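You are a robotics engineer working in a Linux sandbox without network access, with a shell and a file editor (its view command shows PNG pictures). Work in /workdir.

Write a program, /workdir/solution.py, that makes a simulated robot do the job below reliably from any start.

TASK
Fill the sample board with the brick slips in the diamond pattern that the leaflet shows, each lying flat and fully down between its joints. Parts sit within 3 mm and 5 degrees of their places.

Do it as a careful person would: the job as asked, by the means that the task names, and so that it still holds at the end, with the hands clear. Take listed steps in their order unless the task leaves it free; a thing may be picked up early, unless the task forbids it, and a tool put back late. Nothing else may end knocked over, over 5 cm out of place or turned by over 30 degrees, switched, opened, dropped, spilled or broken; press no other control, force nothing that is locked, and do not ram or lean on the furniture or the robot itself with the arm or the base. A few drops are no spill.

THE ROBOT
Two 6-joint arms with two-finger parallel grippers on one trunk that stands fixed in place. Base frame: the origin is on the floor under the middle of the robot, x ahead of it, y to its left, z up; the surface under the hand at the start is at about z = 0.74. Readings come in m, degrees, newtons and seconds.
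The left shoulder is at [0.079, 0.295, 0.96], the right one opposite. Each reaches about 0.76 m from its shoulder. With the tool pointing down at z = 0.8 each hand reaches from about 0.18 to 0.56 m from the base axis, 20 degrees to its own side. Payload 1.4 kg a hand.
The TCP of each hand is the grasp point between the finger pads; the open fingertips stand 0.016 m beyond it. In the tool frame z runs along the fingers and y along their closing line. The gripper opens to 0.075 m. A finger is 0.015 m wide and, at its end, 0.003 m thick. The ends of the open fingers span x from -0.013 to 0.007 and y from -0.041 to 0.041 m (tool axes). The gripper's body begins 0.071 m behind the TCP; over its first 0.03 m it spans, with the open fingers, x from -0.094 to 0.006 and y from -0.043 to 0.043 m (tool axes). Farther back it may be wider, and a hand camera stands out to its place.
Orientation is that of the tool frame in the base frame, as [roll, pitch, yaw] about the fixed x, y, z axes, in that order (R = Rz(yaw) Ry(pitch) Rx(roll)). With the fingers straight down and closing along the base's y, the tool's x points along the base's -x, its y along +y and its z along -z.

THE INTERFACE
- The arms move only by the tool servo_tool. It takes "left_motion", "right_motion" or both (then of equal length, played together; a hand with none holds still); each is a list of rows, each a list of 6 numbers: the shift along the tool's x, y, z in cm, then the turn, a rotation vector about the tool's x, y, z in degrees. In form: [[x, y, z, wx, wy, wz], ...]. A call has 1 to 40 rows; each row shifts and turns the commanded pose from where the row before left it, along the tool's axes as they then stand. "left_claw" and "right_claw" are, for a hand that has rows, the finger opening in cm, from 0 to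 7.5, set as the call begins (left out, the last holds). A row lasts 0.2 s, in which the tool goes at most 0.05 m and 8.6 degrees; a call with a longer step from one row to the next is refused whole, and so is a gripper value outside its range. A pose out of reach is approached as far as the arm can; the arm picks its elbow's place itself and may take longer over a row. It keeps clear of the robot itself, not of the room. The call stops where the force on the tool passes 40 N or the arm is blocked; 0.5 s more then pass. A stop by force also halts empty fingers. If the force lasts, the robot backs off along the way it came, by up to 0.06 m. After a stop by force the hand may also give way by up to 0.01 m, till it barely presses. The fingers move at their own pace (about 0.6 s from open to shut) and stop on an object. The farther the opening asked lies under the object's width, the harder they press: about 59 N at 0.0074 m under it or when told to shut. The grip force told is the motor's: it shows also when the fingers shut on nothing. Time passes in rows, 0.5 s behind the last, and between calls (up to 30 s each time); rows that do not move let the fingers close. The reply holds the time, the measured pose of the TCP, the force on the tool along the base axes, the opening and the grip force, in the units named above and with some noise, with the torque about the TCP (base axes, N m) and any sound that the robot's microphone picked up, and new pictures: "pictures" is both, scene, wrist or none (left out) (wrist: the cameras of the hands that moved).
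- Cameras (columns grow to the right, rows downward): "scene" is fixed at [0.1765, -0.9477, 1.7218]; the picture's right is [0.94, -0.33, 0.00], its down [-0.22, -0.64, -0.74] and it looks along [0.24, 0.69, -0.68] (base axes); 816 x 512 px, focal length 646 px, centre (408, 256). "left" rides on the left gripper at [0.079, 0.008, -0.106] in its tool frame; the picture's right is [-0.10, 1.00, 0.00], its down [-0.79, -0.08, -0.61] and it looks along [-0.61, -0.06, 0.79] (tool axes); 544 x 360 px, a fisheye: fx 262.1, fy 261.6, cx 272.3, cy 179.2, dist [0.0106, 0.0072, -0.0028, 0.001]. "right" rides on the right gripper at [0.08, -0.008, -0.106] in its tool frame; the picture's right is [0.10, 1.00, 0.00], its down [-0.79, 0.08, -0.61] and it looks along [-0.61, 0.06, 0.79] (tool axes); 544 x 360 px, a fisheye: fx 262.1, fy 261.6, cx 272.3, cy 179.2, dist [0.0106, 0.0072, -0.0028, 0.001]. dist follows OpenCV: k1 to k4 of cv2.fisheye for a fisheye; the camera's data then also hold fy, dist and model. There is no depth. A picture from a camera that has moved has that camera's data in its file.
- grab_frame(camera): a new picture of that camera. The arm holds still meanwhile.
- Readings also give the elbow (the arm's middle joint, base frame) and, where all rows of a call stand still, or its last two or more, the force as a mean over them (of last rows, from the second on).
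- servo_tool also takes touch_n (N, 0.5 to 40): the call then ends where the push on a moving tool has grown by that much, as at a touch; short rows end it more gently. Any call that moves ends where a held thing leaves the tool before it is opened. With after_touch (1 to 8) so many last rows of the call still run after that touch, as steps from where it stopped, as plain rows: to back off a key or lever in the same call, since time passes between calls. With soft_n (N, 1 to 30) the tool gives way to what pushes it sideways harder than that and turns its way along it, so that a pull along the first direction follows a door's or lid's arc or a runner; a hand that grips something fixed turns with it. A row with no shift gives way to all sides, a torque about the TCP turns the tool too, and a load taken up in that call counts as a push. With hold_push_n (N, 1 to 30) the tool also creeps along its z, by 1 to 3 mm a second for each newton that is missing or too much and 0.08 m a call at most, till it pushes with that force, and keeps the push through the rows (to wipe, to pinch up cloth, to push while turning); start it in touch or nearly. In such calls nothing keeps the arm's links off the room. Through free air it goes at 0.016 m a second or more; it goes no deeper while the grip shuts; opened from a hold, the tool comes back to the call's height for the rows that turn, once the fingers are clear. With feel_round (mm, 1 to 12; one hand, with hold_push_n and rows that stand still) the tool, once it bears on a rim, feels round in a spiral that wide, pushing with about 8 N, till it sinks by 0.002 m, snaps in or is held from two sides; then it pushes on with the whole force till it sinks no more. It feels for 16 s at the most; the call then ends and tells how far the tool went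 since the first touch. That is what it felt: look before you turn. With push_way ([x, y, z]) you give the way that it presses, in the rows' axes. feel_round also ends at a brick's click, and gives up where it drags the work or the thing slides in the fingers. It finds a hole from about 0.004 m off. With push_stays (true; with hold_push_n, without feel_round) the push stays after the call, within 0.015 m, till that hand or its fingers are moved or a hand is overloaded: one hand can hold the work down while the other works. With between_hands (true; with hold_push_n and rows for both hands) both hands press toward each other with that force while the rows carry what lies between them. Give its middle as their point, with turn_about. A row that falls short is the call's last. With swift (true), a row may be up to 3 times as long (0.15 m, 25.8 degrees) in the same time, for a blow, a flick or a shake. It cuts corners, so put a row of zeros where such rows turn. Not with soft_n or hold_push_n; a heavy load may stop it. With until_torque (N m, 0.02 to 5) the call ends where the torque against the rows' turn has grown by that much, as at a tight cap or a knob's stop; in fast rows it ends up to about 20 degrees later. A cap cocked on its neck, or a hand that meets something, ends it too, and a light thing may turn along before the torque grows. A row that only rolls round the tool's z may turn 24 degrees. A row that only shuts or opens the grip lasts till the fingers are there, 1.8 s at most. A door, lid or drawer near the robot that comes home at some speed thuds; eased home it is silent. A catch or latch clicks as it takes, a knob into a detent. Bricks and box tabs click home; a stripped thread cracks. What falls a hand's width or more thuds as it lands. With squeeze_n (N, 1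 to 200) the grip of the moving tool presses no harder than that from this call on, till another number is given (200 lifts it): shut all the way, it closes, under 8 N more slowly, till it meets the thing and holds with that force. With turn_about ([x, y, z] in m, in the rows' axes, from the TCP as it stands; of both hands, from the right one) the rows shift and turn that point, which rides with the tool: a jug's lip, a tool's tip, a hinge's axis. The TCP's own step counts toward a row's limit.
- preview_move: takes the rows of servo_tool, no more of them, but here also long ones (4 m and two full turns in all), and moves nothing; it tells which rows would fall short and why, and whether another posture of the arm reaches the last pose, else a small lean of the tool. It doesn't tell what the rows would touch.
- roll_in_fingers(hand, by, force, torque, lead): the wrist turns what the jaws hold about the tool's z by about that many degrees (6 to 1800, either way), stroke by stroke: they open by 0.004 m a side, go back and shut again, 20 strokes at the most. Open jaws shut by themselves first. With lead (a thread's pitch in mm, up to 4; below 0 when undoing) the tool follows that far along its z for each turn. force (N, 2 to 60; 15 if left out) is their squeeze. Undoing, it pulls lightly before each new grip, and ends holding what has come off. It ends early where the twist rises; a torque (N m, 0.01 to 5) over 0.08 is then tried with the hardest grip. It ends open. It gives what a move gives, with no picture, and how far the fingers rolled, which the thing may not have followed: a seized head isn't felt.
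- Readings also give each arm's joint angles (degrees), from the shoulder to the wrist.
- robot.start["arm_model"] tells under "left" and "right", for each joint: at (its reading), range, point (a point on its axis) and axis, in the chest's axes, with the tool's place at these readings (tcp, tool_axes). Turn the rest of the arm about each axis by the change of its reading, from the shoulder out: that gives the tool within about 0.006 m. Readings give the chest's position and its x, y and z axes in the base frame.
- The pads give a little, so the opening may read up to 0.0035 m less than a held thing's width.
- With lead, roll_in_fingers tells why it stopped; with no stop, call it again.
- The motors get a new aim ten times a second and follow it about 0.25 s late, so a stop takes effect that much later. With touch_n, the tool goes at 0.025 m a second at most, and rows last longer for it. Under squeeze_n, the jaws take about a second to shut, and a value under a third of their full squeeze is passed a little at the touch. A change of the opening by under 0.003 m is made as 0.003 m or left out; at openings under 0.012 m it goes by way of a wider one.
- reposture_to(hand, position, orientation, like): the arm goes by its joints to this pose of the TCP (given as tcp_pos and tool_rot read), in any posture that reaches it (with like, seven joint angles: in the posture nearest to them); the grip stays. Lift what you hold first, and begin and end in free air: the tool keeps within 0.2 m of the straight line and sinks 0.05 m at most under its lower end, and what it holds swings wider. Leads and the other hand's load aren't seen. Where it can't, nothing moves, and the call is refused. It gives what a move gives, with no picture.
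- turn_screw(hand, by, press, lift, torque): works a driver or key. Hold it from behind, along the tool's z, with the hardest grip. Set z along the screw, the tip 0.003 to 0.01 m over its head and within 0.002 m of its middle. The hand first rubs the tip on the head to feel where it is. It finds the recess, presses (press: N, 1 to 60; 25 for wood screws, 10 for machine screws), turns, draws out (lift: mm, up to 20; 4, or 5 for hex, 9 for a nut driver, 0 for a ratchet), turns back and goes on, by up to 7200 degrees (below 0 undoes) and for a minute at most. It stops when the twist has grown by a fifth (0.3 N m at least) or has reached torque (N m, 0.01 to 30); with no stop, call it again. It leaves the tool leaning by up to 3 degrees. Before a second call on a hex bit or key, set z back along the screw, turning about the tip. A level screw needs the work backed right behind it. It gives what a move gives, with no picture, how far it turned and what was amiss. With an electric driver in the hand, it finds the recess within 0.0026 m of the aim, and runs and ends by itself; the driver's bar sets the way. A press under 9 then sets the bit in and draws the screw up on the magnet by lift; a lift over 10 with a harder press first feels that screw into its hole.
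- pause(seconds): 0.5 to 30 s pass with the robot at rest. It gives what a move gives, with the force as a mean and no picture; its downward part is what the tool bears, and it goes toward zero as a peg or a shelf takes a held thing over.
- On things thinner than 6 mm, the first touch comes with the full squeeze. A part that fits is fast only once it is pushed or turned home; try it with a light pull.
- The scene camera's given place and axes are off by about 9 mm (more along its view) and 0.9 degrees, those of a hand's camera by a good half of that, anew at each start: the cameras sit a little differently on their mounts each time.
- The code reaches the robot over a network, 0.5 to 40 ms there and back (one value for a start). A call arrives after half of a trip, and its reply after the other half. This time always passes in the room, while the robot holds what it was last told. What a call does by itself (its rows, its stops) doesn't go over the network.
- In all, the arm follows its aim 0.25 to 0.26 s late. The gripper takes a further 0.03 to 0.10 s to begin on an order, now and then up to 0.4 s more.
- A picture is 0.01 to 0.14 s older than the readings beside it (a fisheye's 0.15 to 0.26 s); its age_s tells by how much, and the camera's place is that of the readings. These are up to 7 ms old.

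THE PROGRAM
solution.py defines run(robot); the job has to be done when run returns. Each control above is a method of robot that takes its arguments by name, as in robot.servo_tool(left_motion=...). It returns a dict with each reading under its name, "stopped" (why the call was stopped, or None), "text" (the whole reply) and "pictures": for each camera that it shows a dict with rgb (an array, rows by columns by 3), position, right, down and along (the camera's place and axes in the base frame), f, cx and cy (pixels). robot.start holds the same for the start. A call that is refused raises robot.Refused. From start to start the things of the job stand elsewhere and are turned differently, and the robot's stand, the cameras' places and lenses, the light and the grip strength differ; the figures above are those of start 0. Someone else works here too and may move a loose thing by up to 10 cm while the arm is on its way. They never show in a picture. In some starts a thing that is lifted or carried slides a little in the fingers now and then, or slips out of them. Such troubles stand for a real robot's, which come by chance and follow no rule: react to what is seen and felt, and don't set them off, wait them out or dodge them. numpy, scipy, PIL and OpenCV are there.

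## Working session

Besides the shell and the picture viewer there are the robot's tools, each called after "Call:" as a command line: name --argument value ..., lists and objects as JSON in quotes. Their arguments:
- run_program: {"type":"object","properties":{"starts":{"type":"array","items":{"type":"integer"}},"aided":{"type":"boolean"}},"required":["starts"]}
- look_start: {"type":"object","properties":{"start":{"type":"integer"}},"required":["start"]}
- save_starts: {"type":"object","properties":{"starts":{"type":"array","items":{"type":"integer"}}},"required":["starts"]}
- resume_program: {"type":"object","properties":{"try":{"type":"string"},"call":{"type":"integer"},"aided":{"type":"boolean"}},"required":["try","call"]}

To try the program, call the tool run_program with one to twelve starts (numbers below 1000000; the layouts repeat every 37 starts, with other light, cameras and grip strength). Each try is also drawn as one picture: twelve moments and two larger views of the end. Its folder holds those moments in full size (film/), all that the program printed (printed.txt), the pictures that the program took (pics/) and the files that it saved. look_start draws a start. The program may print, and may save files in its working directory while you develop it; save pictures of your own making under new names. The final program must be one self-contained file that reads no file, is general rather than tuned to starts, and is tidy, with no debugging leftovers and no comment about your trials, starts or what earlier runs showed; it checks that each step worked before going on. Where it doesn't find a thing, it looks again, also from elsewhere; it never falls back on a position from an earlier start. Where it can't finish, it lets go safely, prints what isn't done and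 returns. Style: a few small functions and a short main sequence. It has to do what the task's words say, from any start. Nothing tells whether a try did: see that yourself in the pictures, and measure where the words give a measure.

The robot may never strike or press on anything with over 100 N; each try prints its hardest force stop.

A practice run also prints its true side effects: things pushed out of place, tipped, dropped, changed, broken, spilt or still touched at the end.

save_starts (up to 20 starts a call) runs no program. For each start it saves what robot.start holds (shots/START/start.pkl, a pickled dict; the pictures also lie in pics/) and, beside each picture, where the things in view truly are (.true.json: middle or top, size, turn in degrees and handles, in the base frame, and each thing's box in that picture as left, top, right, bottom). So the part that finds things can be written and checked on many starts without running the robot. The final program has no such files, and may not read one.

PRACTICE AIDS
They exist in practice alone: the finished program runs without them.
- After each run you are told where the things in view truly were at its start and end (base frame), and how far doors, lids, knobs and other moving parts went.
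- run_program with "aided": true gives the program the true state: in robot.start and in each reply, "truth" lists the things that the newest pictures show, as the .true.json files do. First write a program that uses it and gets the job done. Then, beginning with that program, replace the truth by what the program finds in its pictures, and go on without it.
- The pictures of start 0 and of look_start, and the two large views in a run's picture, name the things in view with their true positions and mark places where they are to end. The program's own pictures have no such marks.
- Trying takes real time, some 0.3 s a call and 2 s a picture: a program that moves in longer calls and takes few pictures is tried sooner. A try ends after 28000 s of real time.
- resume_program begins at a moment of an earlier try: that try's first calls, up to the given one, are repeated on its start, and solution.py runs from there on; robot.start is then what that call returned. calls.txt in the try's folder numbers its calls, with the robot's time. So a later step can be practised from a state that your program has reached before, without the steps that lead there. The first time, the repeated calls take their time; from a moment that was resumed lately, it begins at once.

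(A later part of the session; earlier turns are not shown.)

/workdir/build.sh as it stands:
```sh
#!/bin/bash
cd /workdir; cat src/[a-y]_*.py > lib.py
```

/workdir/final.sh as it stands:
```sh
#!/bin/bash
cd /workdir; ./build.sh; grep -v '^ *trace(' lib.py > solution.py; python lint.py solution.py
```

```bash
cd /workdir && ./final.sh; grep -n "trace" solution.py; wc -l solution.py; sed -n 1,480p solution.py
```

```text
1458 lines
51:    return np.r_[pose[:3, 3], axis * np.arctan2(sine, (np.trace(r) - 1) / 2) / max(sine, 1e-12)]
69:    return np.linalg.norm(between[:3, 3]) < distance and np.trace(between[:3, :3]) > 1 + 2 * np.cos(degrees * DEG)
1457 solution.py
"""Fill the sample board with brick slips in the leaflet's diamond pattern.

The arms' readings are too rough for the pockets, so everything is done in the board's own frame: each picture of a
hand's camera is fitted to the board's joints, and each arm learns its errors from these fits. Slips are found by
colour and outline. Each one is picked, measured in the fingers, lowered into its pocket and checked in a picture.
"""
import itertools
from collections import namedtuple

import cv2
import numpy as np

DEG = np.pi / 180
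EX, EY, EZ = np.eye(3)


# ---------------------------------------------------------------- poses

def frame(shift=(0, 0, 0), turn=(0, 0, 0)):
    """The 4 x 4 pose with this place and this rotation vector."""
    pose = np.eye(4)
    pose[:3, :3] = cv2.Rodrigues(np.array(turn, float))[0]
    pose[:3, 3] = shift
    return pose


def from_axes(axes, place):
    """The pose whose x, y and z axes lie nearest to the three given."""
    u, _, v = np.linalg.svd(np.array(axes, float).T)
    pose = frame(place)
    pose[:3, :3] = u @ v
    return pose


def invert(pose):
    back = np.eye(4)
    back[:3, :3] = pose[:3, :3].T
    back[:3, 3] = -pose[:3, 3] @ pose[:3, :3]
    return back


def apply(pose, points):
    return np.asarray(points) @ pose[:3, :3].T + pose[:3, 3]


def twist(pose):
    """Shift and rotation vector of a pose, as six numbers."""
    r = pose[:3, :3]
    axis = np.array([r[2, 1] - r[1, 2], r[0, 2] - r[2, 0], r[1, 0] - r[0, 1]]) / 2
    sine = np.linalg.norm(axis)
    return np.r_[pose[:3, 3], axis * np.arctan2(sine, (np.trace(r) - 1) / 2) / max(sine, 1e-12)]


def twisted(six):
    return frame(six[:3], six[3:])


def doubt_of(shifts, turns):
    """The covariance of a pose with these standard deviations, in mm and degrees."""
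    return np.diag(np.r_[np.broadcast_to(shifts, 3) / 1000, np.broadcast_to(turns, 3) * DEG] ** 2)


def shifted(pose, shift):
    return frame(shift) @ pose


def alike(one, other, distance, degrees):
    between = invert(one) @ other
    return np.linalg.norm(between[:3, 3]) < distance and np.trace(between[:3, :3]) > 1 + 2 * np.cos(degrees * DEG)


def unit(vectors):
    return vectors / (np.linalg.norm(vectors, axis=-1, keepdims=True) + 1e-12)


def corners(half):
    return np.array(list(itertools.product((-1, 1), repeat=3))) * half


# ---------------------------------------------------------------- pictures and edge fitting

# Points on edges, the way along each, and the way across it: to its brighter side or, where it has a hue,
# to the side that shows this hue. A crease shows it on both sides.
Edges = namedtuple("Edges", "points along across hue crease")
# A fitted pose, its covariance, and which of the edge points were found in the picture.
Fit = namedtuple("Fit", "pose cov found edges")


def edges_of(rows):
    return Edges(*(np.concatenate(part) for part in zip(np.zeros((5, 0, 3)), *rows)))


def edge(points, along, across, hue=0, crease=False):
    return Edges(*np.broadcast_arrays(points, along, across, hue, crease))


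def some(edges, keep):
    return Edges(*(part[keep] for part in edges))


def sample(image, pixels):
    """The image at fractional pixels, of shape (m, n, 2)."""
    pixels = pixels.astype(np.float32)
    return cv2.remap(image, pixels[..., 0], pixels[..., 1], cv2.INTER_LINEAR)


class View:
    """A picture of a hand's fisheye camera."""

    def __init__(self, picture, balance=1.0):
        self.lens = picture
        self.image = cv2.GaussianBlur((picture["rgb"] * balance).astype(np.float32), (0, 0), 0.7)
        self.read_pose = from_axes([picture[k] for k in ("right", "down", "along")], picture["position"])
        rows, columns = self.image.shape[:2]
        v, u = np.mgrid[:rows, :columns]
        self.usable = ((np.hypot(u - picture["cx"], v - picture["cy"]) < 0.505 * columns)
                       & (u > 2) & (v > 2) & (u < columns - 3) & (v < rows - 3))

    def project(self, points):
        """Pixels of points given in the camera's frame."""
        lens = self.lens
        radius = np.hypot(points[..., 0], points[..., 1]) + 1e-12
        angle = np.arctan2(radius, points[..., 2])
        scale = angle * np.polyval(np.r_[lens["dist"][::-1], 1], angle ** 2) / radius
        return np.stack([lens["f"] * points[..., 0] * scale + lens["cx"],
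                         lens["fy"] * points[..., 1] * scale + lens["cy"]], -1)

    def lookup(self, image, points):
        """The image's values where these points of the camera's frame are seen."""
        pixels = np.rint(self.project(points)).astype(int)
        return image[np.clip(pixels[..., 1], 0, len(image) - 1), np.clip(pixels[..., 0], 0, image.shape[1] - 1)]

    def rectify(self, image, camera, xs, ys, z):
        """The image laid onto a level grid, as seen by a camera at this pose."""
        grid = np.stack(np.broadcast_arrays(xs[:, None], ys, z), -1)
        return sample(image, self.project(apply(invert(camera), grid).astype(np.float32)))

    def sees(self, points):
        return self.lookup(self.usable, points)

    def cover(self, solids, margin=3):
        """Rule out the pixels that show these convex solids, each given by its corners."""
        mask = np.zeros(self.usable.shape, np.uint8)
        for solid in solids:
            cv2.fillConvexPoly(mask, cv2.convexHull(np.rint(self.project(solid)).astype(np.int32)), 1)
        self.usable = self.usable & (cv2.dilate(mask, np.ones((2 * margin + 1,) * 2, np.uint8)) == 0)

    def contrasts(self, pose, edges, reach):
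        """Contrast across each edge in half pixels up to `reach`, and the pixels per change of pose."""
        pixels = self.project(apply(pose, edges.points))
        slopes = np.stack([self.project(apply(pose, edges.points + 1e-5 * e)) - pixels for e in np.eye(3)], 1) / 1e-5
        along = unit(np.einsum("nk,nkc->nc", edges.along, slopes))
        across = along[:, ::-1] * (-1, 1)
        gain = np.einsum("nkc,nc->nk", slopes, across)
        side = np.where((gain * edges.across).sum(1) < 0, -1, 1)[:, None]
        across, gain = across * side, gain * side
        steps = np.arange(-2 * reach - 4, 2 * reach + 5) / 2
        line = pixels[:, None] + across[:, None] * steps[:, None]
        profile = sum(sample(self.image, line + along[:, None] * s) for s in (-1.5, 0, 1.5)) / 3
        grey, hue = profile.mean(2), np.einsum("nsc,nc->ns", profile, edges.hue)
        brighter, more_hue = grey[:, 5:-3] - grey[:, 3:-5], hue[:, 5:-3] - hue[:, 3:-5]
        hued = np.clip(hue / (grey + 10) / 0.13 - 0.2, 0, 1)
        outline = more_hue + 0.13 * np.linalg.norm(edges.hue, axis=1, keepdims=True) * np.abs(brighter)
        step = np.where(edges.crease[:, :1], np.abs(brighter) * hued[:, :-8], outline)
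        contrast = np.where(edges.hue.any(1)[:, None], step * hued[:, 8:], brighter)
        level = grey.mean(1)[:, None] + 30
        return contrast / level, np.hstack([gain, np.cross(edges.points, gain)])


def search_pose(view, pose, edges, doubt):
    """The change of pose, drawn from ever narrower clouds, that lays most edges on contrast."""
    rng, spread = np.random.default_rng(0), np.linalg.cholesky(doubt)
    blur = np.linalg.norm(view.contrasts(pose, edges, 1)[1] @ spread, axis=1)
    reach = int(np.clip(3 * np.percentile(blur, 80), 4, 40))
    contrast, gain = view.contrasts(pose, edges, reach)
    strength, gain = np.tanh(contrast / 0.1).astype(np.float32), gain @ spread
    best = np.zeros((1, 6))
    for width in (1, 0.6, 0.35, 0.2, 0.1, 0.05):
        blurred = cv2.GaussianBlur(strength, (0, 0), sigmaX=max(0.5, 0.25 * width * reach), sigmaY=0.01)
        cloud = np.vstack([best, best[rng.integers(len(best), size=800)] + rng.normal(size=(800, 6)) * width])
        at = np.clip(np.rint(2 * (cloud @ gain.T + reach)).astype(int), 0, 4 * reach)
        score = blurred[np.arange(len(gain)), at].mean(1) - 0.002 * (cloud ** 2).sum(1)
        best = cloud[np.argsort(-score)[:12]]
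    return spread @ best[0]


def edge_offsets(view, pose, edges, reach):
    """How many pixels from its expected place each edge is seen, and whether it is seen at all."""
    contrast, gain = view.contrasts(pose, edges, reach)
    peak = np.argmax(contrast[:, 1:-1], 1) + 1
    before, top, after = (contrast[np.arange(len(peak)), peak + k] for k in (-1, 0, 1))
    offset = (peak + 0.5 * (before - after) / np.minimum(before - 2 * top + after, -1e-9)) / 2 - reach
    return offset, (top > 0.02) & (top >= before) & (top >= after), gain


def align(view, pose, visible_edges, doubt):
    """Fit a model's pose in the camera's frame; `doubt` is the covariance of `pose` along the model's axes."""
    guess, edges, prior = pose, visible_edges(pose), np.linalg.inv(doubt)
    if len(edges.points) >= 12:
        pose = pose @ twisted(search_pose(view, pose, edges, doubt))
        edges = visible_edges(pose)
    if len(edges.points) < 12:
        return Fit(guess, doubt, np.zeros(len(edges.points), bool), edges)
    for reach in (4, 3, 3, 2, 2, 2):
        offset, found, gain = edge_offsets(view, pose, edges, reach)
        drift, change = twist(invert(guess) @ pose), np.zeros(6)
        for _ in range(5):
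            weight = found / (1 + ((offset - gain @ change) / (0.25 * reach)) ** 2)
            information = gain.T @ (gain * weight[:, None]) + prior
            change = np.linalg.solve(information, gain.T @ (offset * weight) - prior @ drift)
        pose = pose @ twisted(change)
    return Fit(pose, np.linalg.inv(information), found & (np.abs(offset - gain @ change) < 1), edges)


def support(fit):
    return fit.found.mean() if len(fit.found) else 0.0


def behind_boxes(eye, points, boxes):
    """Which points are hidden from `eye` by boxes, each given as (pose, half size)."""
    hidden = np.zeros(len(points), bool)
    for pose, half in boxes:
        start = apply(invert(pose), eye)
        ray = apply(invert(pose), points) - start + 1e-12
        low, high = (-half - start) / ray, (half - start) / ray
        enter, leave = np.minimum(low, high).max(1), np.maximum(low, high).min(1)
        hidden |= (enter < leave) & (enter < 1) & (leave > 0)
    return hidden


# ---------------------------------------------------------------- the hand's shape (tool frame)

TIP = 0.016
CAMERA_BODY = (0.087, 0, -0.115)
FINGER_Z = np.array([13.3, 11.3, 5.3, -2.7, -12.7, -22.7, -37.7, -52.7, -66.7]) * 1e-3
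FINGER_THICK = np.array([2.5, 2.75, 3.7, 5.0, 6.5, 10.1, 16.1, 22.0, 25.0]) * 1e-3
FINGER_FRONT = np.array([6.8, 6.9, 7.0, 7.2, 7.3, 7.5, 7.8, 8.1, 8.4]) * 1e-3
FINGER_BACK = np.array([-4.5, -4.9, -11.9, -19.6, -27.9, -36.0, -48.0, -60.0, -71.0]) * 1e-3
PAD_RELIEF = -0.0004 + 0.04 * (FINGER_Z[0] - FINGER_Z)
BODY_POINTS = np.vstack([corners(0.02) + CAMERA_BODY, *itertools.product(
    np.linspace(-0.094, 0.008, 4), np.linspace(-0.066, 0.066, 5), (-0.066, -0.101))])


def finger_sections(opening, side):
    """The four corners of a finger at each height, from its tip to its root."""
    inner, outer = side * (opening / 2 + PAD_RELIEF), side * (opening / 2 + FINGER_THICK)
    return np.stack([np.c_[x, y, FINGER_Z] for x, y in (
        (FINGER_FRONT, outer), (FINGER_BACK, inner), (FINGER_FRONT, inner), (FINGER_BACK, outer))], 1)


def hand_solids(opening):
    solids = [corners((0.052, 0.0125, 0.02)) + (-0.043, y, -0.0837) for y in np.linspace(-0.055, 0.055, 6)]
    for side in (-1, 1):
        sections = finger_sections(opening, side)
        solids += [np.vstack(pair) for pair in zip(sections, sections[1:])]
    return solids


def hand_points(opening):
    """Points that mark out the fingers, the gripper's body and the camera."""
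    fingers = np.vstack([finger_sections(opening, side) for side in (-1, 1)]).reshape(-1, 3)
    return np.vstack([fingers + EZ * (TIP - FINGER_Z[0]), BODY_POINTS])


def finger_outline(opening):
    """The edges at which the fingers stand dark against the table, seen from the hand's camera."""
    rows = []
    for side in (-1, 1):
        sections = finger_sections(opening, side)
        for corner, last, bright in ((0, -0.0507, side * EY), (1, -0.0267, -side * EY)):
            heights = np.arange(0.0093, last, -0.002)
            line = np.stack([np.interp(-heights, -FINGER_Z, c) for c in sections[:, corner].T], 1)
            rows.append(edge(line, unit(np.gradient(line, axis=0)), bright))
        tip = np.linspace(sections[0, 0], sections[0, 2], 5)[1:-1]
        rows += [edge(tip, EY, EX + EZ)] * 2
    return edges_of(rows)


# ---------------------------------------------------------------- the board and the slips
# The board's frame lies at the middle of the label, level with the joints' tops, x away from the robot.
# A slip's frame lies at its middle, x along its course, z through its face.

COURSE, STRETCH = 0.060, 0.110
JOINT_TOP, JOINT_FOOT = 0.0025, 0.0045      # half widths of a joint, above and below its chamfer
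CHAMFER, POCKET_DEPTH = 0.003, 0.010
FULL, HALF = np.array([0.050, 0.025, 0.010]), np.array([0.0225, 0.025, 0.010])
BEVEL = 0.00025
SIZE = {"red": FULL, "yellow": FULL, "grey": FULL, "half": HALF}
# A slip's tint against the board's (log of red over green, and of green over blue), how far that may stray,
# and a blend of red, green and blue that is high on the slip and nought on the board.
TINT = {"red": (0.64, 0.18), "half": (0.64, 0.18), "yellow": (0.18, 0.52), "grey": (-0.02, -0.18)}
TINT_SPREAD = {"red": 0.33, "half": 0.33, "yellow": 0.22, "grey": 0.115}
HUE = {"red": (1, -0.5, -0.5), "half": (1, -0.5, -0.5), "yellow": (0.5, 0.3, -0.8), "grey": (-1.2, -1.2, 2.4)}
LEAFLET = (("red", "yellow", "red"),
           ("half", "grey", "grey", "half"),
           ("grey", None, "grey"),
           ("half", "grey", "grey", "half"),
           ("red", "yellow", "red"))


class Pocket:
    """A place between the joints, and the kind of slip that belongs in it."""

    def __init__(self, kind, course, x, y):
        self.kind, self.course = kind, course
        self.middle = np.array([x, y, 0.0])
        self.cell = SIZE[kind][1::-1] + 0.005
        self.seat = frame((x, y, SIZE[kind][2] - POCKET_DEPTH), (0, 0, 90 * DEG))
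        self.filled, self.nudges = False, 0


def leaflet_pockets():
    pockets = []
    for course, kinds in enumerate(LEAFLET):
        y = 1.5 * STRETCH
        for kind in kinds:
            length = STRETCH / 2 if kind == "half" else STRETCH
            if kind:
                pockets.append(Pocket(kind, course, (2 - course) * COURSE, y - length / 2))
            y -= length
    return pockets


def pocket_edges(view, pose, pocket):
    """The edges of an empty pocket's walls that the camera can tell apart."""
    eye, rows = invert(pose)[:3, 3], []
    for axis, sign in itertools.product((0, 1), (-1, 1)):
        out, along = sign * np.eye(3)[axis], np.eye(3)[1 - axis]
        span = pocket.cell[1 - axis] - 0.009
        steps = np.linspace(-span, span, int(span / 0.0035))[:, None]
        centre = pocket.middle + out * pocket.cell[axis] + steps * along
        lines = [centre - out * JOINT_TOP, centre - out * JOINT_FOOT - EZ * CHAMFER,
                 centre - out * JOINT_FOOT - EZ * POCKET_DEPTH]
        distance = np.linalg.norm(centre - eye, axis=1)
        sight = unit(centre - eye)
        lean = np.arctan2(sight @ out, -sight[:, 2])
        pixels = view.lens["f"] / distance
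        chamfer = pixels * ((JOINT_FOOT - JOINT_TOP) * np.cos(lean) + CHAMFER * np.sin(lean))
        wall = pixels * (POCKET_DEPTH - CHAMFER) * np.sin(lean)
        rows += [edge(lines[0][(wall < 0.7) | (chamfer > 3.5)], along, out),
                 edge(lines[1][(wall > 3) & (chamfer > 3.5)], along, out),
                 edge(lines[2][wall > 3], along, -out)]
    edges = edges_of(rows)
    mouth = edges.points + (eye - edges.points) * (-edges.points[:, 2:] / (eye[2] - edges.points[:, 2:]))
    return some(edges, (np.abs(mouth - pocket.middle)[:, :2] < pocket.cell - JOINT_TOP + 1e-4).all(1))


def slip_edges(view, pose, kind, step=0.004):
    """The edges of a slip that face the camera and that it can tell apart."""
    eye, half, rows = invert(pose)[:3, 3], SIZE[kind] - BEVEL, []
    for axis, i, j in ((0, 1, 2), (1, 0, 2), (2, 0, 1)):
        span = half[axis] - 0.003
        for si, sj in itertools.product((-1, 1), repeat=2):
            inward = -si * np.eye(3)[i] - sj * np.eye(3)[j]
            points = np.linspace(-span, span, int((span + 0.026) / step))[:, None] * np.eye(3)[axis] - inward * half
            sight = np.array([si * eye[i] - half[i], sj * eye[j] - half[j]])
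            widths = 2 * half[[j, i]] * sight / np.hypot(*sight) * view.lens["f"] / np.linalg.norm(eye)
            if widths.max() > 2.5:
                rows.append(edge(points, np.eye(3)[axis], inward, HUE[kind], widths.min() > 2.5))
    return edges_of(rows)


def in_sight(view, pose, edges, boxes=()):
    """The edges that neither the hand nor boxes hide; the boxes are given in the model's frame."""
    keep = view.sees(apply(pose, edges.points))
    return some(edges, keep & ~behind_boxes(invert(pose)[:3, 3], edges.points, boxes))


# ---------------------------------------------------------------- the arms

JOINTS = [0, 1, 3, 4, 5, 6]


class Chain:
    """An arm's kinematics as its readings have it."""

    def __init__(self, start, side):
        model = start["arm_model"][side]
        chest = from_axes(start["chest axes"], start["chest position"])
        self.zero = np.radians(model["at"])[JOINTS]
        self.limits = np.radians(model["range"])[JOINTS].T
        self.points = apply(chest, model["point"])[JOINTS]
        self.axes = unit(np.array(model["axis"])[JOINTS] @ chest[:3, :3].T)
        self.home = chest @ from_axes(model["tool_axes"], model["tcp"])
        self.spins = np.zeros((6, 4, 4))
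        self.spins[:, :3, :3] = np.cross(np.eye(3), self.axes[:, None])
        self.spins[:, :3, 3] = np.cross(self.points, self.axes)

    def links(self, joints):
        angles = (joints - self.zero)[:, None, None]
        turns = np.eye(4) + np.sin(angles) * self.spins + (1 - np.cos(angles)) * self.spins @ self.spins
        return np.array(list(itertools.accumulate(turns, np.matmul)))

    def tool(self, joints):
        return self.links(joints)[-1] @ self.home

    def camera_gap(self, joints):
        """How far the hand's camera is from the middle of the upper arm."""
        links = self.links(joints)
        shoulder, elbow = (apply(links[i], self.points[i]) for i in (1, 2))
        camera = apply(links[-1] @ self.home, CAMERA_BODY)
        return np.linalg.norm(np.linspace(shoulder, elbow, 20) - camera, axis=1).min()

    def jacobian(self, joints):
        """The tool's twist, in its own axes, for a turn of each joint."""
        links = self.links(joints)
        links = invert(links[-1] @ self.home) @ links
        axes = np.einsum("nij,nj->ni", links[:, :3, :3], self.axes)
        points = np.einsum("nij,nj->ni", links[:, :3, :3], self.points) + links[:, :3, 3]
        return np.vstack([np.cross(points, axes).T, axes.T])

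    def solve(self, pose, joints=None):
        """The joint angles, elbow up, that give this pose; None if there are none."""
        if joints is None:
            out = complex(*(apply(pose, -0.16 * EZ) - self.points[0])[:2])
            swing, roll = self.axes[0, 2] * np.angle([out, -out / complex(*pose[:2, 0])])
            joints = np.r_[swing, np.radians([40, 80, 50, 90]), roll]
        for _ in range(20):
            miss = twist(invert(self.tool(joints)) @ pose)
            if np.abs(miss).max() < 1e-6:
                return joints
            slopes = self.jacobian(joints)
            step = np.linalg.solve(slopes.T @ slopes + 1e-8 * np.eye(6), slopes.T @ miss)
            joints = joints + step * min(1, 0.4 / np.abs(step).max())
        return None

    def refine(self, joints, pose):
        """Rough joint angles for a pose, made exact if possible."""
        exact = self.solve(pose, joints)
        return joints if exact is None else exact

    def rows(self, start, end, step):
        """Rows for servo_tool that take the joints evenly from start to end, by at most `step` a row."""
        # An elbow that is nearly straight follows quick moves only late.
        elbow_step = max(0.6 * DEG, 0.08 * (min(start[2], end[2]) - 25 * DEG))
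        for count in itertools.count(1 + int(abs(end[2] - start[2]) / elbow_step)):
            poses = [self.tool(joints) for joints in np.linspace(start, end, count + 1)]
            rows = np.array([twist(invert(a) @ b) for a, b in zip(poses, poses[1:])])
            if (np.linalg.norm(rows.reshape(-1, 2, 3), axis=2) < (step, 8.4 * DEG)).all():
                return (rows * np.repeat([100, 1 / DEG], 3)).tolist()


def pose_at(position, orientation):
    roll, pitch, yaw = np.radians(orientation)
    return frame(position, EZ * yaw) @ frame(turn=EY * pitch) @ frame(turn=EX * roll)


def read_pose(reply, side):
    return pose_at(reply[side + "_tcp_pos"], reply[side + "_tool_rot"])


# ---------------------------------------------------------------- finding the board and the slips

TABLE = -0.022                              # the table's height in the board's frame
BOARD_BOX = (frame(EZ * TABLE), np.array([0.165, 0.18, -TABLE]))
GRID = 0.003
Slip = namedtuple("Slip", "kind pose")


def white_balance(view, camera, pockets):
    """The gains of red, green and blue that make the floors of the pockets grey."""
    floors = apply(invert(camera), [pocket.middle - EZ * POCKET_DEPTH for pocket in pockets])
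    colours = view.lookup(cv2.blur(view.image, (7, 7)), floors[view.sees(floors)])
    return np.median(colours.mean(1, keepdims=True) / colours, 0)


def colour_maps(view):
    """For each kind, an image that is 1 where its colour shows, -1 where not, and 0 where nothing is seen."""
    logs = np.log(cv2.GaussianBlur(view.image, (0, 0), 0.8) + 4)
    tints = logs[..., :2] - logs[..., 1:]
    return {kind: (np.clip(2.3 - 2.3 * np.linalg.norm(tints - tint, axis=2) / TINT_SPREAD[kind], -1, 1)
                   * view.usable).astype(np.float32) for kind, tint in TINT.items()}


def turned_grid(reach, yaw):
    """The coordinates of a square of grid cells, in axes that are turned by `yaw`."""
    steps = GRID * np.arange(-int(reach / GRID), int(reach / GRID) + 1)
    return np.stack(np.meshgrid(steps, steps, indexing="ij"), -1) @ frame(turn=EZ * yaw)[:2, :2]
```

```bash
cd /workdir && sed -n 480,960p solution.py
```

```text
def ridges(image):
    return cv2.GaussianBlur(image, (0, 0), 0.8) - cv2.GaussianBlur(image, (0, 0), 2.5)


def joint_pattern(pockets, yaw):
    cells = turned_grid(0.21, yaw)
    inside = (np.abs(cells) < (2.5 * COURSE + JOINT_TOP, 1.5 * STRETCH + JOINT_TOP)).all(2)
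    for pocket in pockets:
        inside &= (np.abs(cells - pocket.middle[:2]) > pocket.cell - JOINT_TOP).any(2)
    return ridges(inside.astype(np.float32))


def board_guesses(view, camera, pockets):
    """Likely poses of the board in the camera's frame, for a camera that may be tipped unknowingly."""
    xs = ys = np.arange(-0.39, 0.39, GRID)
    patterns = {yaw: joint_pattern(pockets, yaw) for yaw in np.radians(np.arange(-18, 19, 3))}
    relief, guesses = np.log(view.image.mean(2) + 10), []
    for tip in itertools.product(np.radians([-7, -3.5, 0, 3.5, 7]), repeat=2):
        tipped = frame(camera[:3, 3], tip + (0,)) @ shifted(camera, -camera[:3, 3])
        level = np.clip(ridges(view.rectify(relief, tipped, xs, ys, 0)), -0.1, 0.1)
        level *= cv2.erode(view.rectify(view.usable.astype(np.uint8), tipped, xs, ys, 0), np.ones((5, 5)))
        for yaw, pattern in patterns.items():
            _, score, _, (j, i) = cv2.minMaxLoc(cv2.filter2D(level, -1, pattern, borderType=cv2.BORDER_CONSTANT))
            guesses.append((score, invert(tipped) @ frame((xs[i], ys[j], 0), EZ * yaw)))
    return [pose for _, pose in sorted(guesses, key=lambda guess: -guess[0])[:4]]


def slip_boxes(slips, margin=-0.0005):
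    return [(slip.pose, SIZE[slip.kind] + margin) for slip in slips]


def seated(pockets):
    return [Slip(pocket.kind, pocket.seat) for pocket in pockets if pocket.filled]


def fit_board(view, pose, doubt, pockets, loose):
    """Fit the board by its empty pockets and the slips that sit in the others."""
    def visible_edges(pose):
        rows = [pocket_edges(view, pose, pocket) for pocket in pockets if not pocket.filled]
        for slip in seated(pockets):
            edges = slip_edges(view, pose @ slip.pose, slip.kind, 0.007)
            turn = slip.pose[:3, :3].T
            edges = Edges(apply(slip.pose, edges.points), edges.along @ turn, edges.across @ turn, *edges[3:])
            rows.append(some(edges, edges.points[:, 2] > 0.008))
        return in_sight(view, pose, edges_of(rows), slip_boxes(seated(pockets) + loose))

    first = align(view, pose, visible_edges, doubt)
    return align(view, first.pose, visible_edges, doubt_of(2, 0.7))


def fit_slip(view, camera, slip, doubt, others=()):
    """Fit a slip whose pose in the board's frame is roughly known; gives the slip and the fit."""
    def visible_edges(pose):
        boxes = [(invert(camera @ pose) @ box, half) for box, half in slip_boxes(others) + [BOARD_BOX]]
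        return in_sight(view, pose, slip_edges(view, pose, slip.kind), boxes)

    fit = align(view, invert(camera) @ slip.pose, visible_edges, doubt)
    return Slip(slip.kind, camera @ fit.pose), fit


def face_points(slip, inset=0.004):
    """Points spread over a slip's face, in the board's frame."""
    x, y, z = SIZE[slip.kind] - (inset, inset, 0)
    return apply(slip.pose, list(itertools.product(np.linspace(-x, x, 9), np.linspace(-y, y, 5), [z])))


def slip_corners(slip):
    return apply(slip.pose, corners(SIZE[slip.kind]))


def colour_share(view, colours, camera, slip):
    """From 1 if the slip's whole face shows its colour to -1 if it shows another; 0 if it is hidden."""
    return view.lookup(colours[slip.kind], apply(invert(camera), face_points(slip))).mean()


def share_shown(view, camera, slip, distance=0.44):
    """How much of a slip and its surround is in the picture; 0 if the camera is too far or too low."""
    sight = camera[:3, 3] - slip.pose[:3, 3]
    shown = view.sees(apply(invert(camera), face_points(slip, -0.004)))
    return shown.mean() * (np.linalg.norm(sight) < distance and unit(sight)[2] > 0.5)


def raised(slip):
    return slip.pose[2, 3] > TABLE + 0.016


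def steep(slip):
    return abs(slip.pose[2, 2]) < np.cos(33 * DEG)


def sides_seen(slip, fit):
    """On how many of a slip's four sides edges were found; 0 if too many of all its edges were not."""
    up = np.abs(slip.pose[2, :3]).argmax()
    level = fit.found & (fit.edges.along[:, up] == 0)
    sides = [level & (fit.edges.across[:, axis] == sign) for axis in range(3) for sign in (-1, 1) if axis != up]
    return sum(side.sum() >= 4 for side in sides) * (support(fit) > (0.58 if up == 2 else 0.87))


def evenness(view, camera, slip):
    """The share of a slip's face that is as bright at the rim as a little farther in."""
    rim, inner = (view.lookup(view.image, apply(invert(camera), face_points(slip, inset))).sum(1) + 10
                  for inset in (0.002, 0.009))
    return (np.abs(np.log(rim / inner)) < 0.15).mean()


def footprint_pattern(half, yaw):
    outside = (np.abs(turned_grid(0.066, yaw)) - half[:2]).max(2)
    inside, ring = outside < -0.001, (outside > 0.001) & (outside < 0.008)
    return (inside / inside.sum() - 0.5 * ring / ring.sum()).astype(np.float32)


def slip_guesses(view, colours, camera, floor, stance=np.eye(4)):
    """Slips that would explain the colours if they rested at this height, with a score for each."""
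    xs, ys = (camera[axis, 3] + np.arange(-0.33, 0.33, GRID) for axis in (0, 1))
    yaws = np.radians(np.arange(0, 180, 7.5))
    for kind in SIZE:
        half = np.abs(stance[:3, :3]) @ SIZE[kind]
        ground = np.minimum(*(view.rectify(colours[kind], camera, xs, ys, floor + z) for z in (0.012, 2 * half[2])))
        scores = np.array([cv2.filter2D(ground, -1, footprint_pattern(half, yaw)) for yaw in yaws])
        best = scores.max(0)
        for i, j in np.argwhere((best > 0.6) & (best == cv2.dilate(best, np.ones((11, 11))))):
            pose = frame((xs[i], ys[j], floor + half[2]), EZ * yaws[scores[:, i, j].argmax()]) @ stance
            for turn in (0, 90) if kind == "half" else (0,):
                yield best[i, j], Slip(kind, pose @ frame(turn=EZ * turn * DEG))


def stray_guesses(view, colours, camera):
    """Guesses at slips that have fallen: they may lie on something, lean on it or stand on edge."""
    yield from slip_guesses(view, colours, camera, 0.004)
    for score, guess in slip_guesses(view, colours, camera, -0.008):
        lengthwise = 40 if guess.kind == "half" else 16
        for tip in (EX * 0, EX * 40, EX * -40, EY * lengthwise, EY * -lengthwise):
            yield score, Slip(guess.kind, guess.pose @ frame(turn=tip * DEG))
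    for floor in (TABLE, -0.004):
        for score, guess in slip_guesses(view, colours, camera, floor, frame(turn=EX * 90 * DEG)):
            faces_away = apply(invert(guess.pose), camera[:3, 3])[2] < 0
            yield score, Slip(guess.kind, guess.pose @ frame(turn=EY * np.pi * faces_away))


def touches(points, boxes):
    return any((np.abs(apply(invert(pose), points)) < half).all(1).any() for pose, half in boxes)


def overlap(one, other):
    """Whether two slips would take up the same room."""
    return any(touches(face_points(a, 0.012) - 0.01 * a.pose[:3, 2], slip_boxes([b]))
               for a, b in ((one, other), (other, one)))


def on_board(slip):
    return (np.abs(face_points(slip, 0)[:, :2]) < BOARD_BOX[1][:2]).all(1).any()


def lies_home(view, camera, pocket, slips):
    """Whether the right slip is seen to lie flat and fully down in a pocket."""
    home, others = Slip(pocket.kind, pocket.seat), [slip for slip in slips if slip.pose is not pocket.seat]
    if share_shown(view, camera, home, 0.28) < 0.7:
        return False
    (slip, fit), (tipped, tipped_fit) = (fit_slip(view, camera, home, doubt, others)
                                         for doubt in (doubt_of(0.5, 0.4), doubt_of(4, (8, 5, 3))))
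    if support(tipped_fit) > support(fit) + 0.04:
        slip, fit = tipped, tipped_fit
    off = face_points(slip, 0) - face_points(home, 0)
    return sides_seen(slip, fit) == 4 and np.abs(off[:, :2]).max() < 0.003 and off[:, 2].max() < 0.006


def explained(camera, slip, others):
    """Whether other slips of its colour show where this one would."""
    face, alikes = face_points(slip, 0.008), [other for other in others if TINT[other.kind] == TINT[slip.kind]]
    return behind_boxes(camera[:3, 3], face + 0.2 * (face - camera[:3, 3]), slip_boxes(alikes)).mean() > 0.6


def propped(camera, slip, others):
    """Whether a slip stands on edge, or has the board or one of the others under it."""
    props = slip_boxes([other for other in others if not explained(camera, slip, [other])], 0.003) + [BOARD_BOX]
    back = face_points(slip, 0) - 0.02 * slip.pose[:3, 2]
    return abs(slip.pose[2, 2]) < 0.5 or touches(back * (1, 1, 0) + EZ * TABLE / 2, props)


def find_slips(view, camera, placed, known, strays):
    """The loose slips in good view: those flat on the table and, if asked, strays."""
    colours, found, slips = colour_maps(view), [], []

    def try_out(score, guess, doubt, sides):
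        slip, fit = fit_slip(view, camera, guess, doubt, placed)
        score += 2 * support(fit) + 2 * evenness(view, camera, slip) + 0.004 * fit.found.sum()
        return [(score, slip, support(fit))] if sides_seen(slip, fit) >= sides else []

    for score, guess in slip_guesses(view, colours, camera, TABLE):
        sides, shown = (3, 0.6) if guess.kind != "half" or score > 1.35 else (4, 0.8)
        if share_shown(view, camera, guess) >= shown:
            found += try_out(score + 0.1, guess, doubt_of((4, 4, 1.5), (0.6, 0.6, 6)), sides)
    sure = placed + [slip for _, slip, share in found if share > 0.9 and slip.kind != "half"]
    props = known + [slip for _, slip, _ in found]
    for score, guess in stray_guesses(view, colours, camera) if strays else ():
        if share_shown(view, camera, guess, 0.34) >= 0.8 and not explained(camera, guess, sure):
            fitted = try_out(score, guess, doubt_of(5, (12, 7, 6)), 4)
            found += [option for option in fitted if propped(camera, option[1], props)]
    for _, slip, _ in sorted(found, key=lambda option: -option[0]):
        if not explained(camera, slip, slips + placed) and not any(overlap(slip, other) for other in slips):
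            slips.append(slip)
    return slips


# ---------------------------------------------------------------- an arm that learns its errors

BOARD_GUESS = np.array([0.4, 0.0, 0.74 - TABLE])    # where to look first: on the table, within both arms' reach
# What may be off, and what changes from look to look: six joints, the camera's mount, the board's pose.
ERROR_SPREAD = np.r_[np.radians([1, 1.5, 1.5, 4, 4, 4]), [0.003] * 3, [0.6 * DEG] * 3,
                     0.2, 0.2, 0.01, [0.4 * DEG] * 2, 0.3]
JITTER = np.r_[[0.15 * DEG] * 6, [0.0004] * 3, [0.05 * DEG] * 3, np.zeros(6)]
# How far each joint trails its command, and how much farther for each metre that the arm is stretched out.
FRICTION, FRICTION_BY_REACH = np.radians([[0.11, 0.05, 0.24, 0.15, 0.14, 0.13], [0, 1.45, 0, 0, 0, 0]])
STIFFNESS = np.array([80, 80, 80, 10, 10, 10])      # N m for each radian that a joint gives way
STILL = [[0.0] * 6]
HOVER = 0.05
STAND_FRONT, STAND_TOP = 0.167, 0.878       # the robot keeps its hands out of the stand that it is built on


class Arm(Chain):
    """An arm in the board's frame."""

    def __init__(self, robot, side):
        super().__init__(robot.start, side)
        self.robot, self.side, self.sign = robot, side, 1 if side == "left" else -1
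        self.mount = invert(read_pose(robot.start, side)) @ View(robot.start["pictures"][side]).read_pose
        self.errors, self.lasting, self.doubt = np.zeros(18), np.zeros(18), np.diag(ERROR_SPREAD ** 2)
        self.aim, self.sag, self.slack = self.zero, np.zeros(6), np.zeros(6)
        self.balance, self.in_step = 1.0, True
        self.failed = []                    # poses of the hand from which a move has not worked
        self.note(robot.start)

    def note(self, reply):
        self.reply, self.opening = reply, reply[self.side + "_grip_width"]
        self.joints = self.refine(np.radians(reply[self.side + "_joint angles"])[JOINTS], read_pose(reply, self.side))

    def board(self, errors=None):
        """The board's pose in the base frame."""
        return shifted(twisted((self.errors if errors is None else errors)[12:]), BOARD_GUESS)

    def camera(self, joints=None, errors=None):
        joints, errors = self.joints if joints is None else joints, self.errors if errors is None else errors
        return invert(self.board(errors)) @ self.tool(joints + errors[:6]) @ self.mount @ twisted(errors[6:12])

    def hand(self, joints=None):
        """The true pose of the TCP."""
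        return self.camera(joints) @ invert(self.mount)

    def joints_for(self, hand, near=None):
        """The joint readings at which the TCP truly has this pose; None if there are none."""
        offsets = self.errors[:6]
        tool = self.board() @ hand @ self.mount @ invert(self.mount @ twisted(self.errors[6:12]))
        joints = self.solve(tool, None if near is None else near + offsets)
        return None if joints is None else joints - offsets

    def expected_board(self, errors):
        """The board's pose in the camera's frame, and how it changes with each error."""
        camera = self.camera(errors=errors)
        slopes = [twist(camera @ invert(self.camera(errors=errors + 1e-6 * e))) / 1e-6 for e in np.eye(18)]
        return invert(camera), np.array(slopes).T

    def board_doubt(self):
        slopes = self.expected_board(self.errors)[1]
        return slopes @ (self.doubt + np.diag(JITTER ** 2)) @ slopes.T

    def learn(self, fit):
        """Take a sight of the board into the errors, as an iterated Kalman filter does."""
        pose, slopes = self.expected_board(self.lasting)
        miss = twist(invert(pose) @ fit.pose)
        surprise = miss @ np.linalg.solve(self.board_doubt() + fit.cov, miss) / 6
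        jitter = np.diag(JITTER ** 2) * max(1, surprise)
        doubt = self.doubt + 0.04 * jitter
        total = doubt + jitter
        for _ in range(4):
            pose, slopes = self.expected_board(self.errors)
            weights = slopes.T @ np.linalg.inv(slopes @ total @ slopes.T + fit.cov)
            news = weights @ (twist(invert(pose) @ fit.pose) + slopes @ (self.errors - self.lasting))
            self.errors = self.lasting + total @ news
        self.lasting = self.lasting + doubt @ news
        doubt = doubt - doubt @ weights @ slopes @ doubt
        self.doubt = (doubt + doubt.T) / 2

    def picture(self):
        return self.robot.grab_frame(camera=self.side)["pictures"][self.side]

    def fit_fingers(self):
        """Find where the camera truly sits by the fingers' outline; tells whether that was seen."""
        view, outline = View(self.picture()), finger_outline(self.opening)
        fit = align(view, invert(self.mount), lambda _: outline, doubt_of(6, 0.4))
        fit = align(view, fit.pose, lambda _: outline, doubt_of(1.5, 0.3))
        if support(fit) > 0.7:
            self.mount = invert(fit.pose)
        return support(fit) > 0.7

    def view(self):
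        """A new picture, with the hand's own parts ruled out."""
        view = View(self.picture(), self.balance)
        view.cover([apply(invert(self.mount), solid) for solid in hand_solids(self.opening)])
        return view

    def strain(self, hand, opening, rise=0.04, least_bend=26):
        """How near a pose, and the way up from it, come to the arm's limits: 0 if at ease, inf if beyond them."""
        if np.linalg.norm(apply(self.board(), hand[:3, 3]) - self.points[1]) > 0.76:
            return np.inf
        raised = self.joints_for(shifted(hand, EZ * rise))
        joints = None if raised is None else self.joints_for(hand, raised)
        if joints is None:
            return np.inf
        room = np.minimum(joints - self.limits[0], self.limits[1] - joints) - 4 * DEG
        room[2] = min(raised[2], joints[2]) - least_bend * DEG
        points = apply(self.tool(joints), hand_points(opening))
        gap = np.maximum(points[:, 0] - STAND_FRONT, points[:, 2] - STAND_TOP).min()
        camera_gap = min(self.camera_gap(joints), self.camera_gap(raised)) - 0.069
        ease = np.r_[room / np.radians([8, 8, 20, 8, 8, 8]), gap / 0.006, camera_gap / 0.012]
        failures = sum(alike(hand, failed, 0.015, 10) for failed in self.failed)
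        return np.inf if ease.min() < 0 else np.clip(1 - ease, 0, 1).sum() + failures

    def call(self, control, **orders):
        """Make a move; tells whether it ran through."""
        try:
            self.note(control(**orders))
        except self.robot.Refused as refusal:
            print("A move was refused:", refusal)
            return False
        if self.reply["stopped"] or "out of reach" in self.reply["text"]:
            self.aim, self.in_step = self.joints, False
            return False
        return True

    def servo(self, rows, claw=None):
        """Play rows, in as many calls as they need; tells whether they ran through."""
        for first in range(0, len(rows), 40):
            orders = {self.side + "_motion": rows[first:first + 40]}
            if claw is not None:
                orders[self.side + "_claw"] = 100 * claw
            if not self.call(self.robot.servo_tool, **orders):
                return False
        return True

    def reposture(self, position, orientation, **posture):
        """Go to a pose as it is read, which also makes the commanded pose known."""
        if self.call(self.robot.reposture_to, hand=self.side, position=position, orientation=orientation, **posture):
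            self.aim, self.in_step = self.refine(self.joints, pose_at(position, orientation)), True
            self.sag, self.slack = self.aim - self.joints, np.zeros(6)

    def get_in_step(self):
        """After a move that fell short, the commanded pose is only roughly known: command the present one."""
        for tries in range(4):
            if not self.in_step and tries:      # refused, as it is very near the robot's body: step away from that
                self.servo([[*((EX + EZ) @ self.tool(self.joints)[:3, :3]), 0, 0, 0]] + STILL)
                self.aim = self.joints + self.sag
            if not self.in_step:
                self.reposture(*(self.reply[self.side + key] for key in ("_tcp_pos", "_tool_rot")),
                               like=self.reply[self.side + "_joint angles"])

    def drive(self, path, step=0.01, claw=None, free=True):
        """Move through these joint angles, aiming past each by as much as weight and friction hold the joints back."""
        if any(goal is None for goal in path):
            return False
        rows, joints = [], self.joints
        for goal in path:
            way = np.clip((goal - joints) / (0.08 * DEG), -1, 1)
            friction = FRICTION + FRICTION_BY_REACH * np.linalg.norm(self.tool(goal)[:2, 3] - self.points[0, :2])
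            self.slack = self.slack + np.abs(way) * (np.sign(way) * friction - self.slack)
            lead = self.sag + self.slack
            start = joints + lead if not rows else self.aim
            rows = (rows or self.rows(self.aim, start, 0.01)) + self.rows(start, goal + lead, step)
            self.aim, joints = goal + lead, goal
        if not self.servo(rows + STILL * (1 if joints[2] > 55 * DEG else 5), claw):
            return False
        if free:
            sag = self.aim - self.joints - self.slack
            droop = np.linalg.norm(self.jacobian(self.joints)[:3] @ sag)
            self.sag = sag / max(1, droop / 0.025, np.abs(sag).max() / (7 * DEG))
        return True

    def miss(self, hand):
        """How far the ends of a slip between the fingers are from where this pose has them; height counts less."""
        points = np.array([[-0.04, 0, 0.02], [0.04, 0, 0.02]])
        return np.linalg.norm((apply(self.hand(), points) - apply(hand, points)) * (1, 1, 0.4), axis=1).max()

    def go(self, *hands, **manner):
        """Go a short way through these poses; tells whether nothing stopped the arm."""
        return self.drive([self.joints_for(hand, self.joints) for hand in hands], **manner)

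    def drag(self, hand, way):
        """Press down with the fingertips at a pose and go along a way, aiming off by as much as the joints give."""
        path, pull = [], 5 * unit(way)
        for share, force in [(0, -7 * EZ)] + [(share, pull - 7 * EZ) for share in np.linspace(0, 1, 6)]:
            joints, push = self.joints_for(shifted(hand, share * way - 0.003 * EZ), self.joints), force @ hand[:3, :3]
            if joints is not None:
                path.append(joints + np.r_[push, np.cross(EZ * TIP, push)] @ self.jacobian(joints) / STIFFNESS)
        self.drive(path, step=0.006, free=False)

    def close_in(self, hand, heights, within):
        """Step down through these heights over a pose, correcting on the way; tells whether the last was met."""
        for i, height in enumerate(heights + heights[-1:] * 3):
            goal = shifted(hand, EZ * height)
            if not self.go(goal):
                return False
            if i + 1 >= len(heights) and self.miss(goal) < within:
                break
        return self.miss(goal) < 3 * within

    def reach_down(self, hand):
        """Take the open fingers down to a pose; tells whether they have got there."""
        return (self.close_in(hand, [0.024, 0.019], 0.002) and self.go(hand, free=False)
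                and max(self.miss(hand), abs(self.hand()[2, 3] - hand[2, 3])) < 0.006)

    def cleared(self, joints, points, lowest, wider=0.0):
        """These joint angles, changed so that points of the hand stay above a height and clear of the robot."""
        hand, read = self.hand(joints), apply(self.tool(joints), hand_points(self.opening))
        up = max(0, lowest - apply(hand, points)[:, 2].min())
        ahead = max([0, *(STAND_FRONT + 0.006 - read[read[:, 2] + up < STAND_TOP + 0.006, 0])])
        outward = unit((self.tool(joints)[:3, 3] - self.points[0]) * (1, 1, 0))
        wider += 1.5 * max(0, 0.075 - self.camera_gap(joints))
        moved = self.joints_for(shifted(hand, wider * outward + (ahead, 0, up)), joints)
        return np.clip(joints if moved is None else moved, *(self.limits + [[3 * DEG], [-3 * DEG]]))

    def travel(self, hands, lowest, load=(), **manner):
        """Go a long way through poses, keeping the hand and the points of its load above a height."""
        points, goals = np.vstack([hand_points(self.opening), *load]), [self.joints_for(hand) for hand in hands]
        for higher, wider in ((0, 0), (0, 0.04), (0.06, 0.04)) if goals[-1] is not None else ():
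            self.get_in_step()
            path = [self.joints]
            for goal in (goal for goal in goals if goal is not None):
                path += list(np.linspace(path[-1], goal, 2 + int(np.abs(goal - path[-1]).max() / (12 * DEG)))[1:])
            path[:-1] = [self.cleared(joints, points, lowest + higher, wider) for joints in path[:-1]]
            if self.drive(path, step=0.035, **manner):
                return True
            if self.reply["stopped"]:
                break
        return False

    def rise(self):
        """Lift the hand, at first in the plane of its fingers; at the end of its reach, by the shoulder alone."""
        hand = self.hand()
        back = shifted(hand, 0.018 * unit(EZ - hand[2, 1] * hand[:3, 1]))
        path = [self.joints_for(pose, self.joints) for pose in (back, shifted(back, EZ * (HOVER - 0.018)))]
        if any(joints is None for joints in path):
            path = [self.joints - 5 * DEG * np.eye(6)[1]]
        return self.drive(path[:-1] + [self.cleared(path[-1], hand_points(self.opening), -1)])

    def claw(self, opening):
        return self.servo(STILL * 3, claw=opening)


# ---------------------------------------------------------------- choosing grips and moves

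# A slip to carry: how it lies in the hand, the hand's pose and opening to take it, and where it is to lie.
Carry = namedtuple("Carry", "arm slip hand opening held target")
# A slip to slide with the shut fingertips: the hand's pose on its face or, to push it, beside it, and the way to go.
Slide = namedtuple("Slide", "arm slip hand way push")
NO_MOVE = (np.inf, None)
LABEL = frame(EZ * FULL[2], EZ * 90 * DEG)  # where a slip is passed from one grip to another
NUDGE = 0.012                               # a slip this near its pocket is slid into it
SLIDING = (0.02, 22)                        # a slide makes do with less rise and a straighter elbow than a pick
ABOUT_TURN = frame(turn=EZ * np.pi)
TABLE_BOX = (frame(EZ * (TABLE - 0.106)), np.array([1, 1, 0.1]))
# All the room that the leaflet's easel may take up behind the board.
EASEL_BOX = (frame((0.19, 0, TABLE), EY * 27 * DEG) @ frame((0.1, 0, 0.14)), np.array([0.1, 0.28, 0.16]))


def downward(place, yaw, lean=0.0):
    """The hand with its fingertips on a place, leaning by so many degrees about its closing line."""
    return (frame(place, EZ * yaw * DEG) @ frame(turn=EX * np.pi) @ frame(turn=EY * lean * DEG)
            @ frame((-0.001, 0, -TIP)))


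def hovers(arm, hand):
    """Whether the hand is about where a move to this pose begins."""
    return alike(arm.hand(), shifted(hand, EZ * HOVER), 0.03, 30)


def cheapest(options):
    return min(options, key=lambda option: option[0], default=NO_MOVE)


def least_strain(arm, options, opening):
    """Of hand poses, each with a cost, the one for which that cost and the arm's strain are least."""
```

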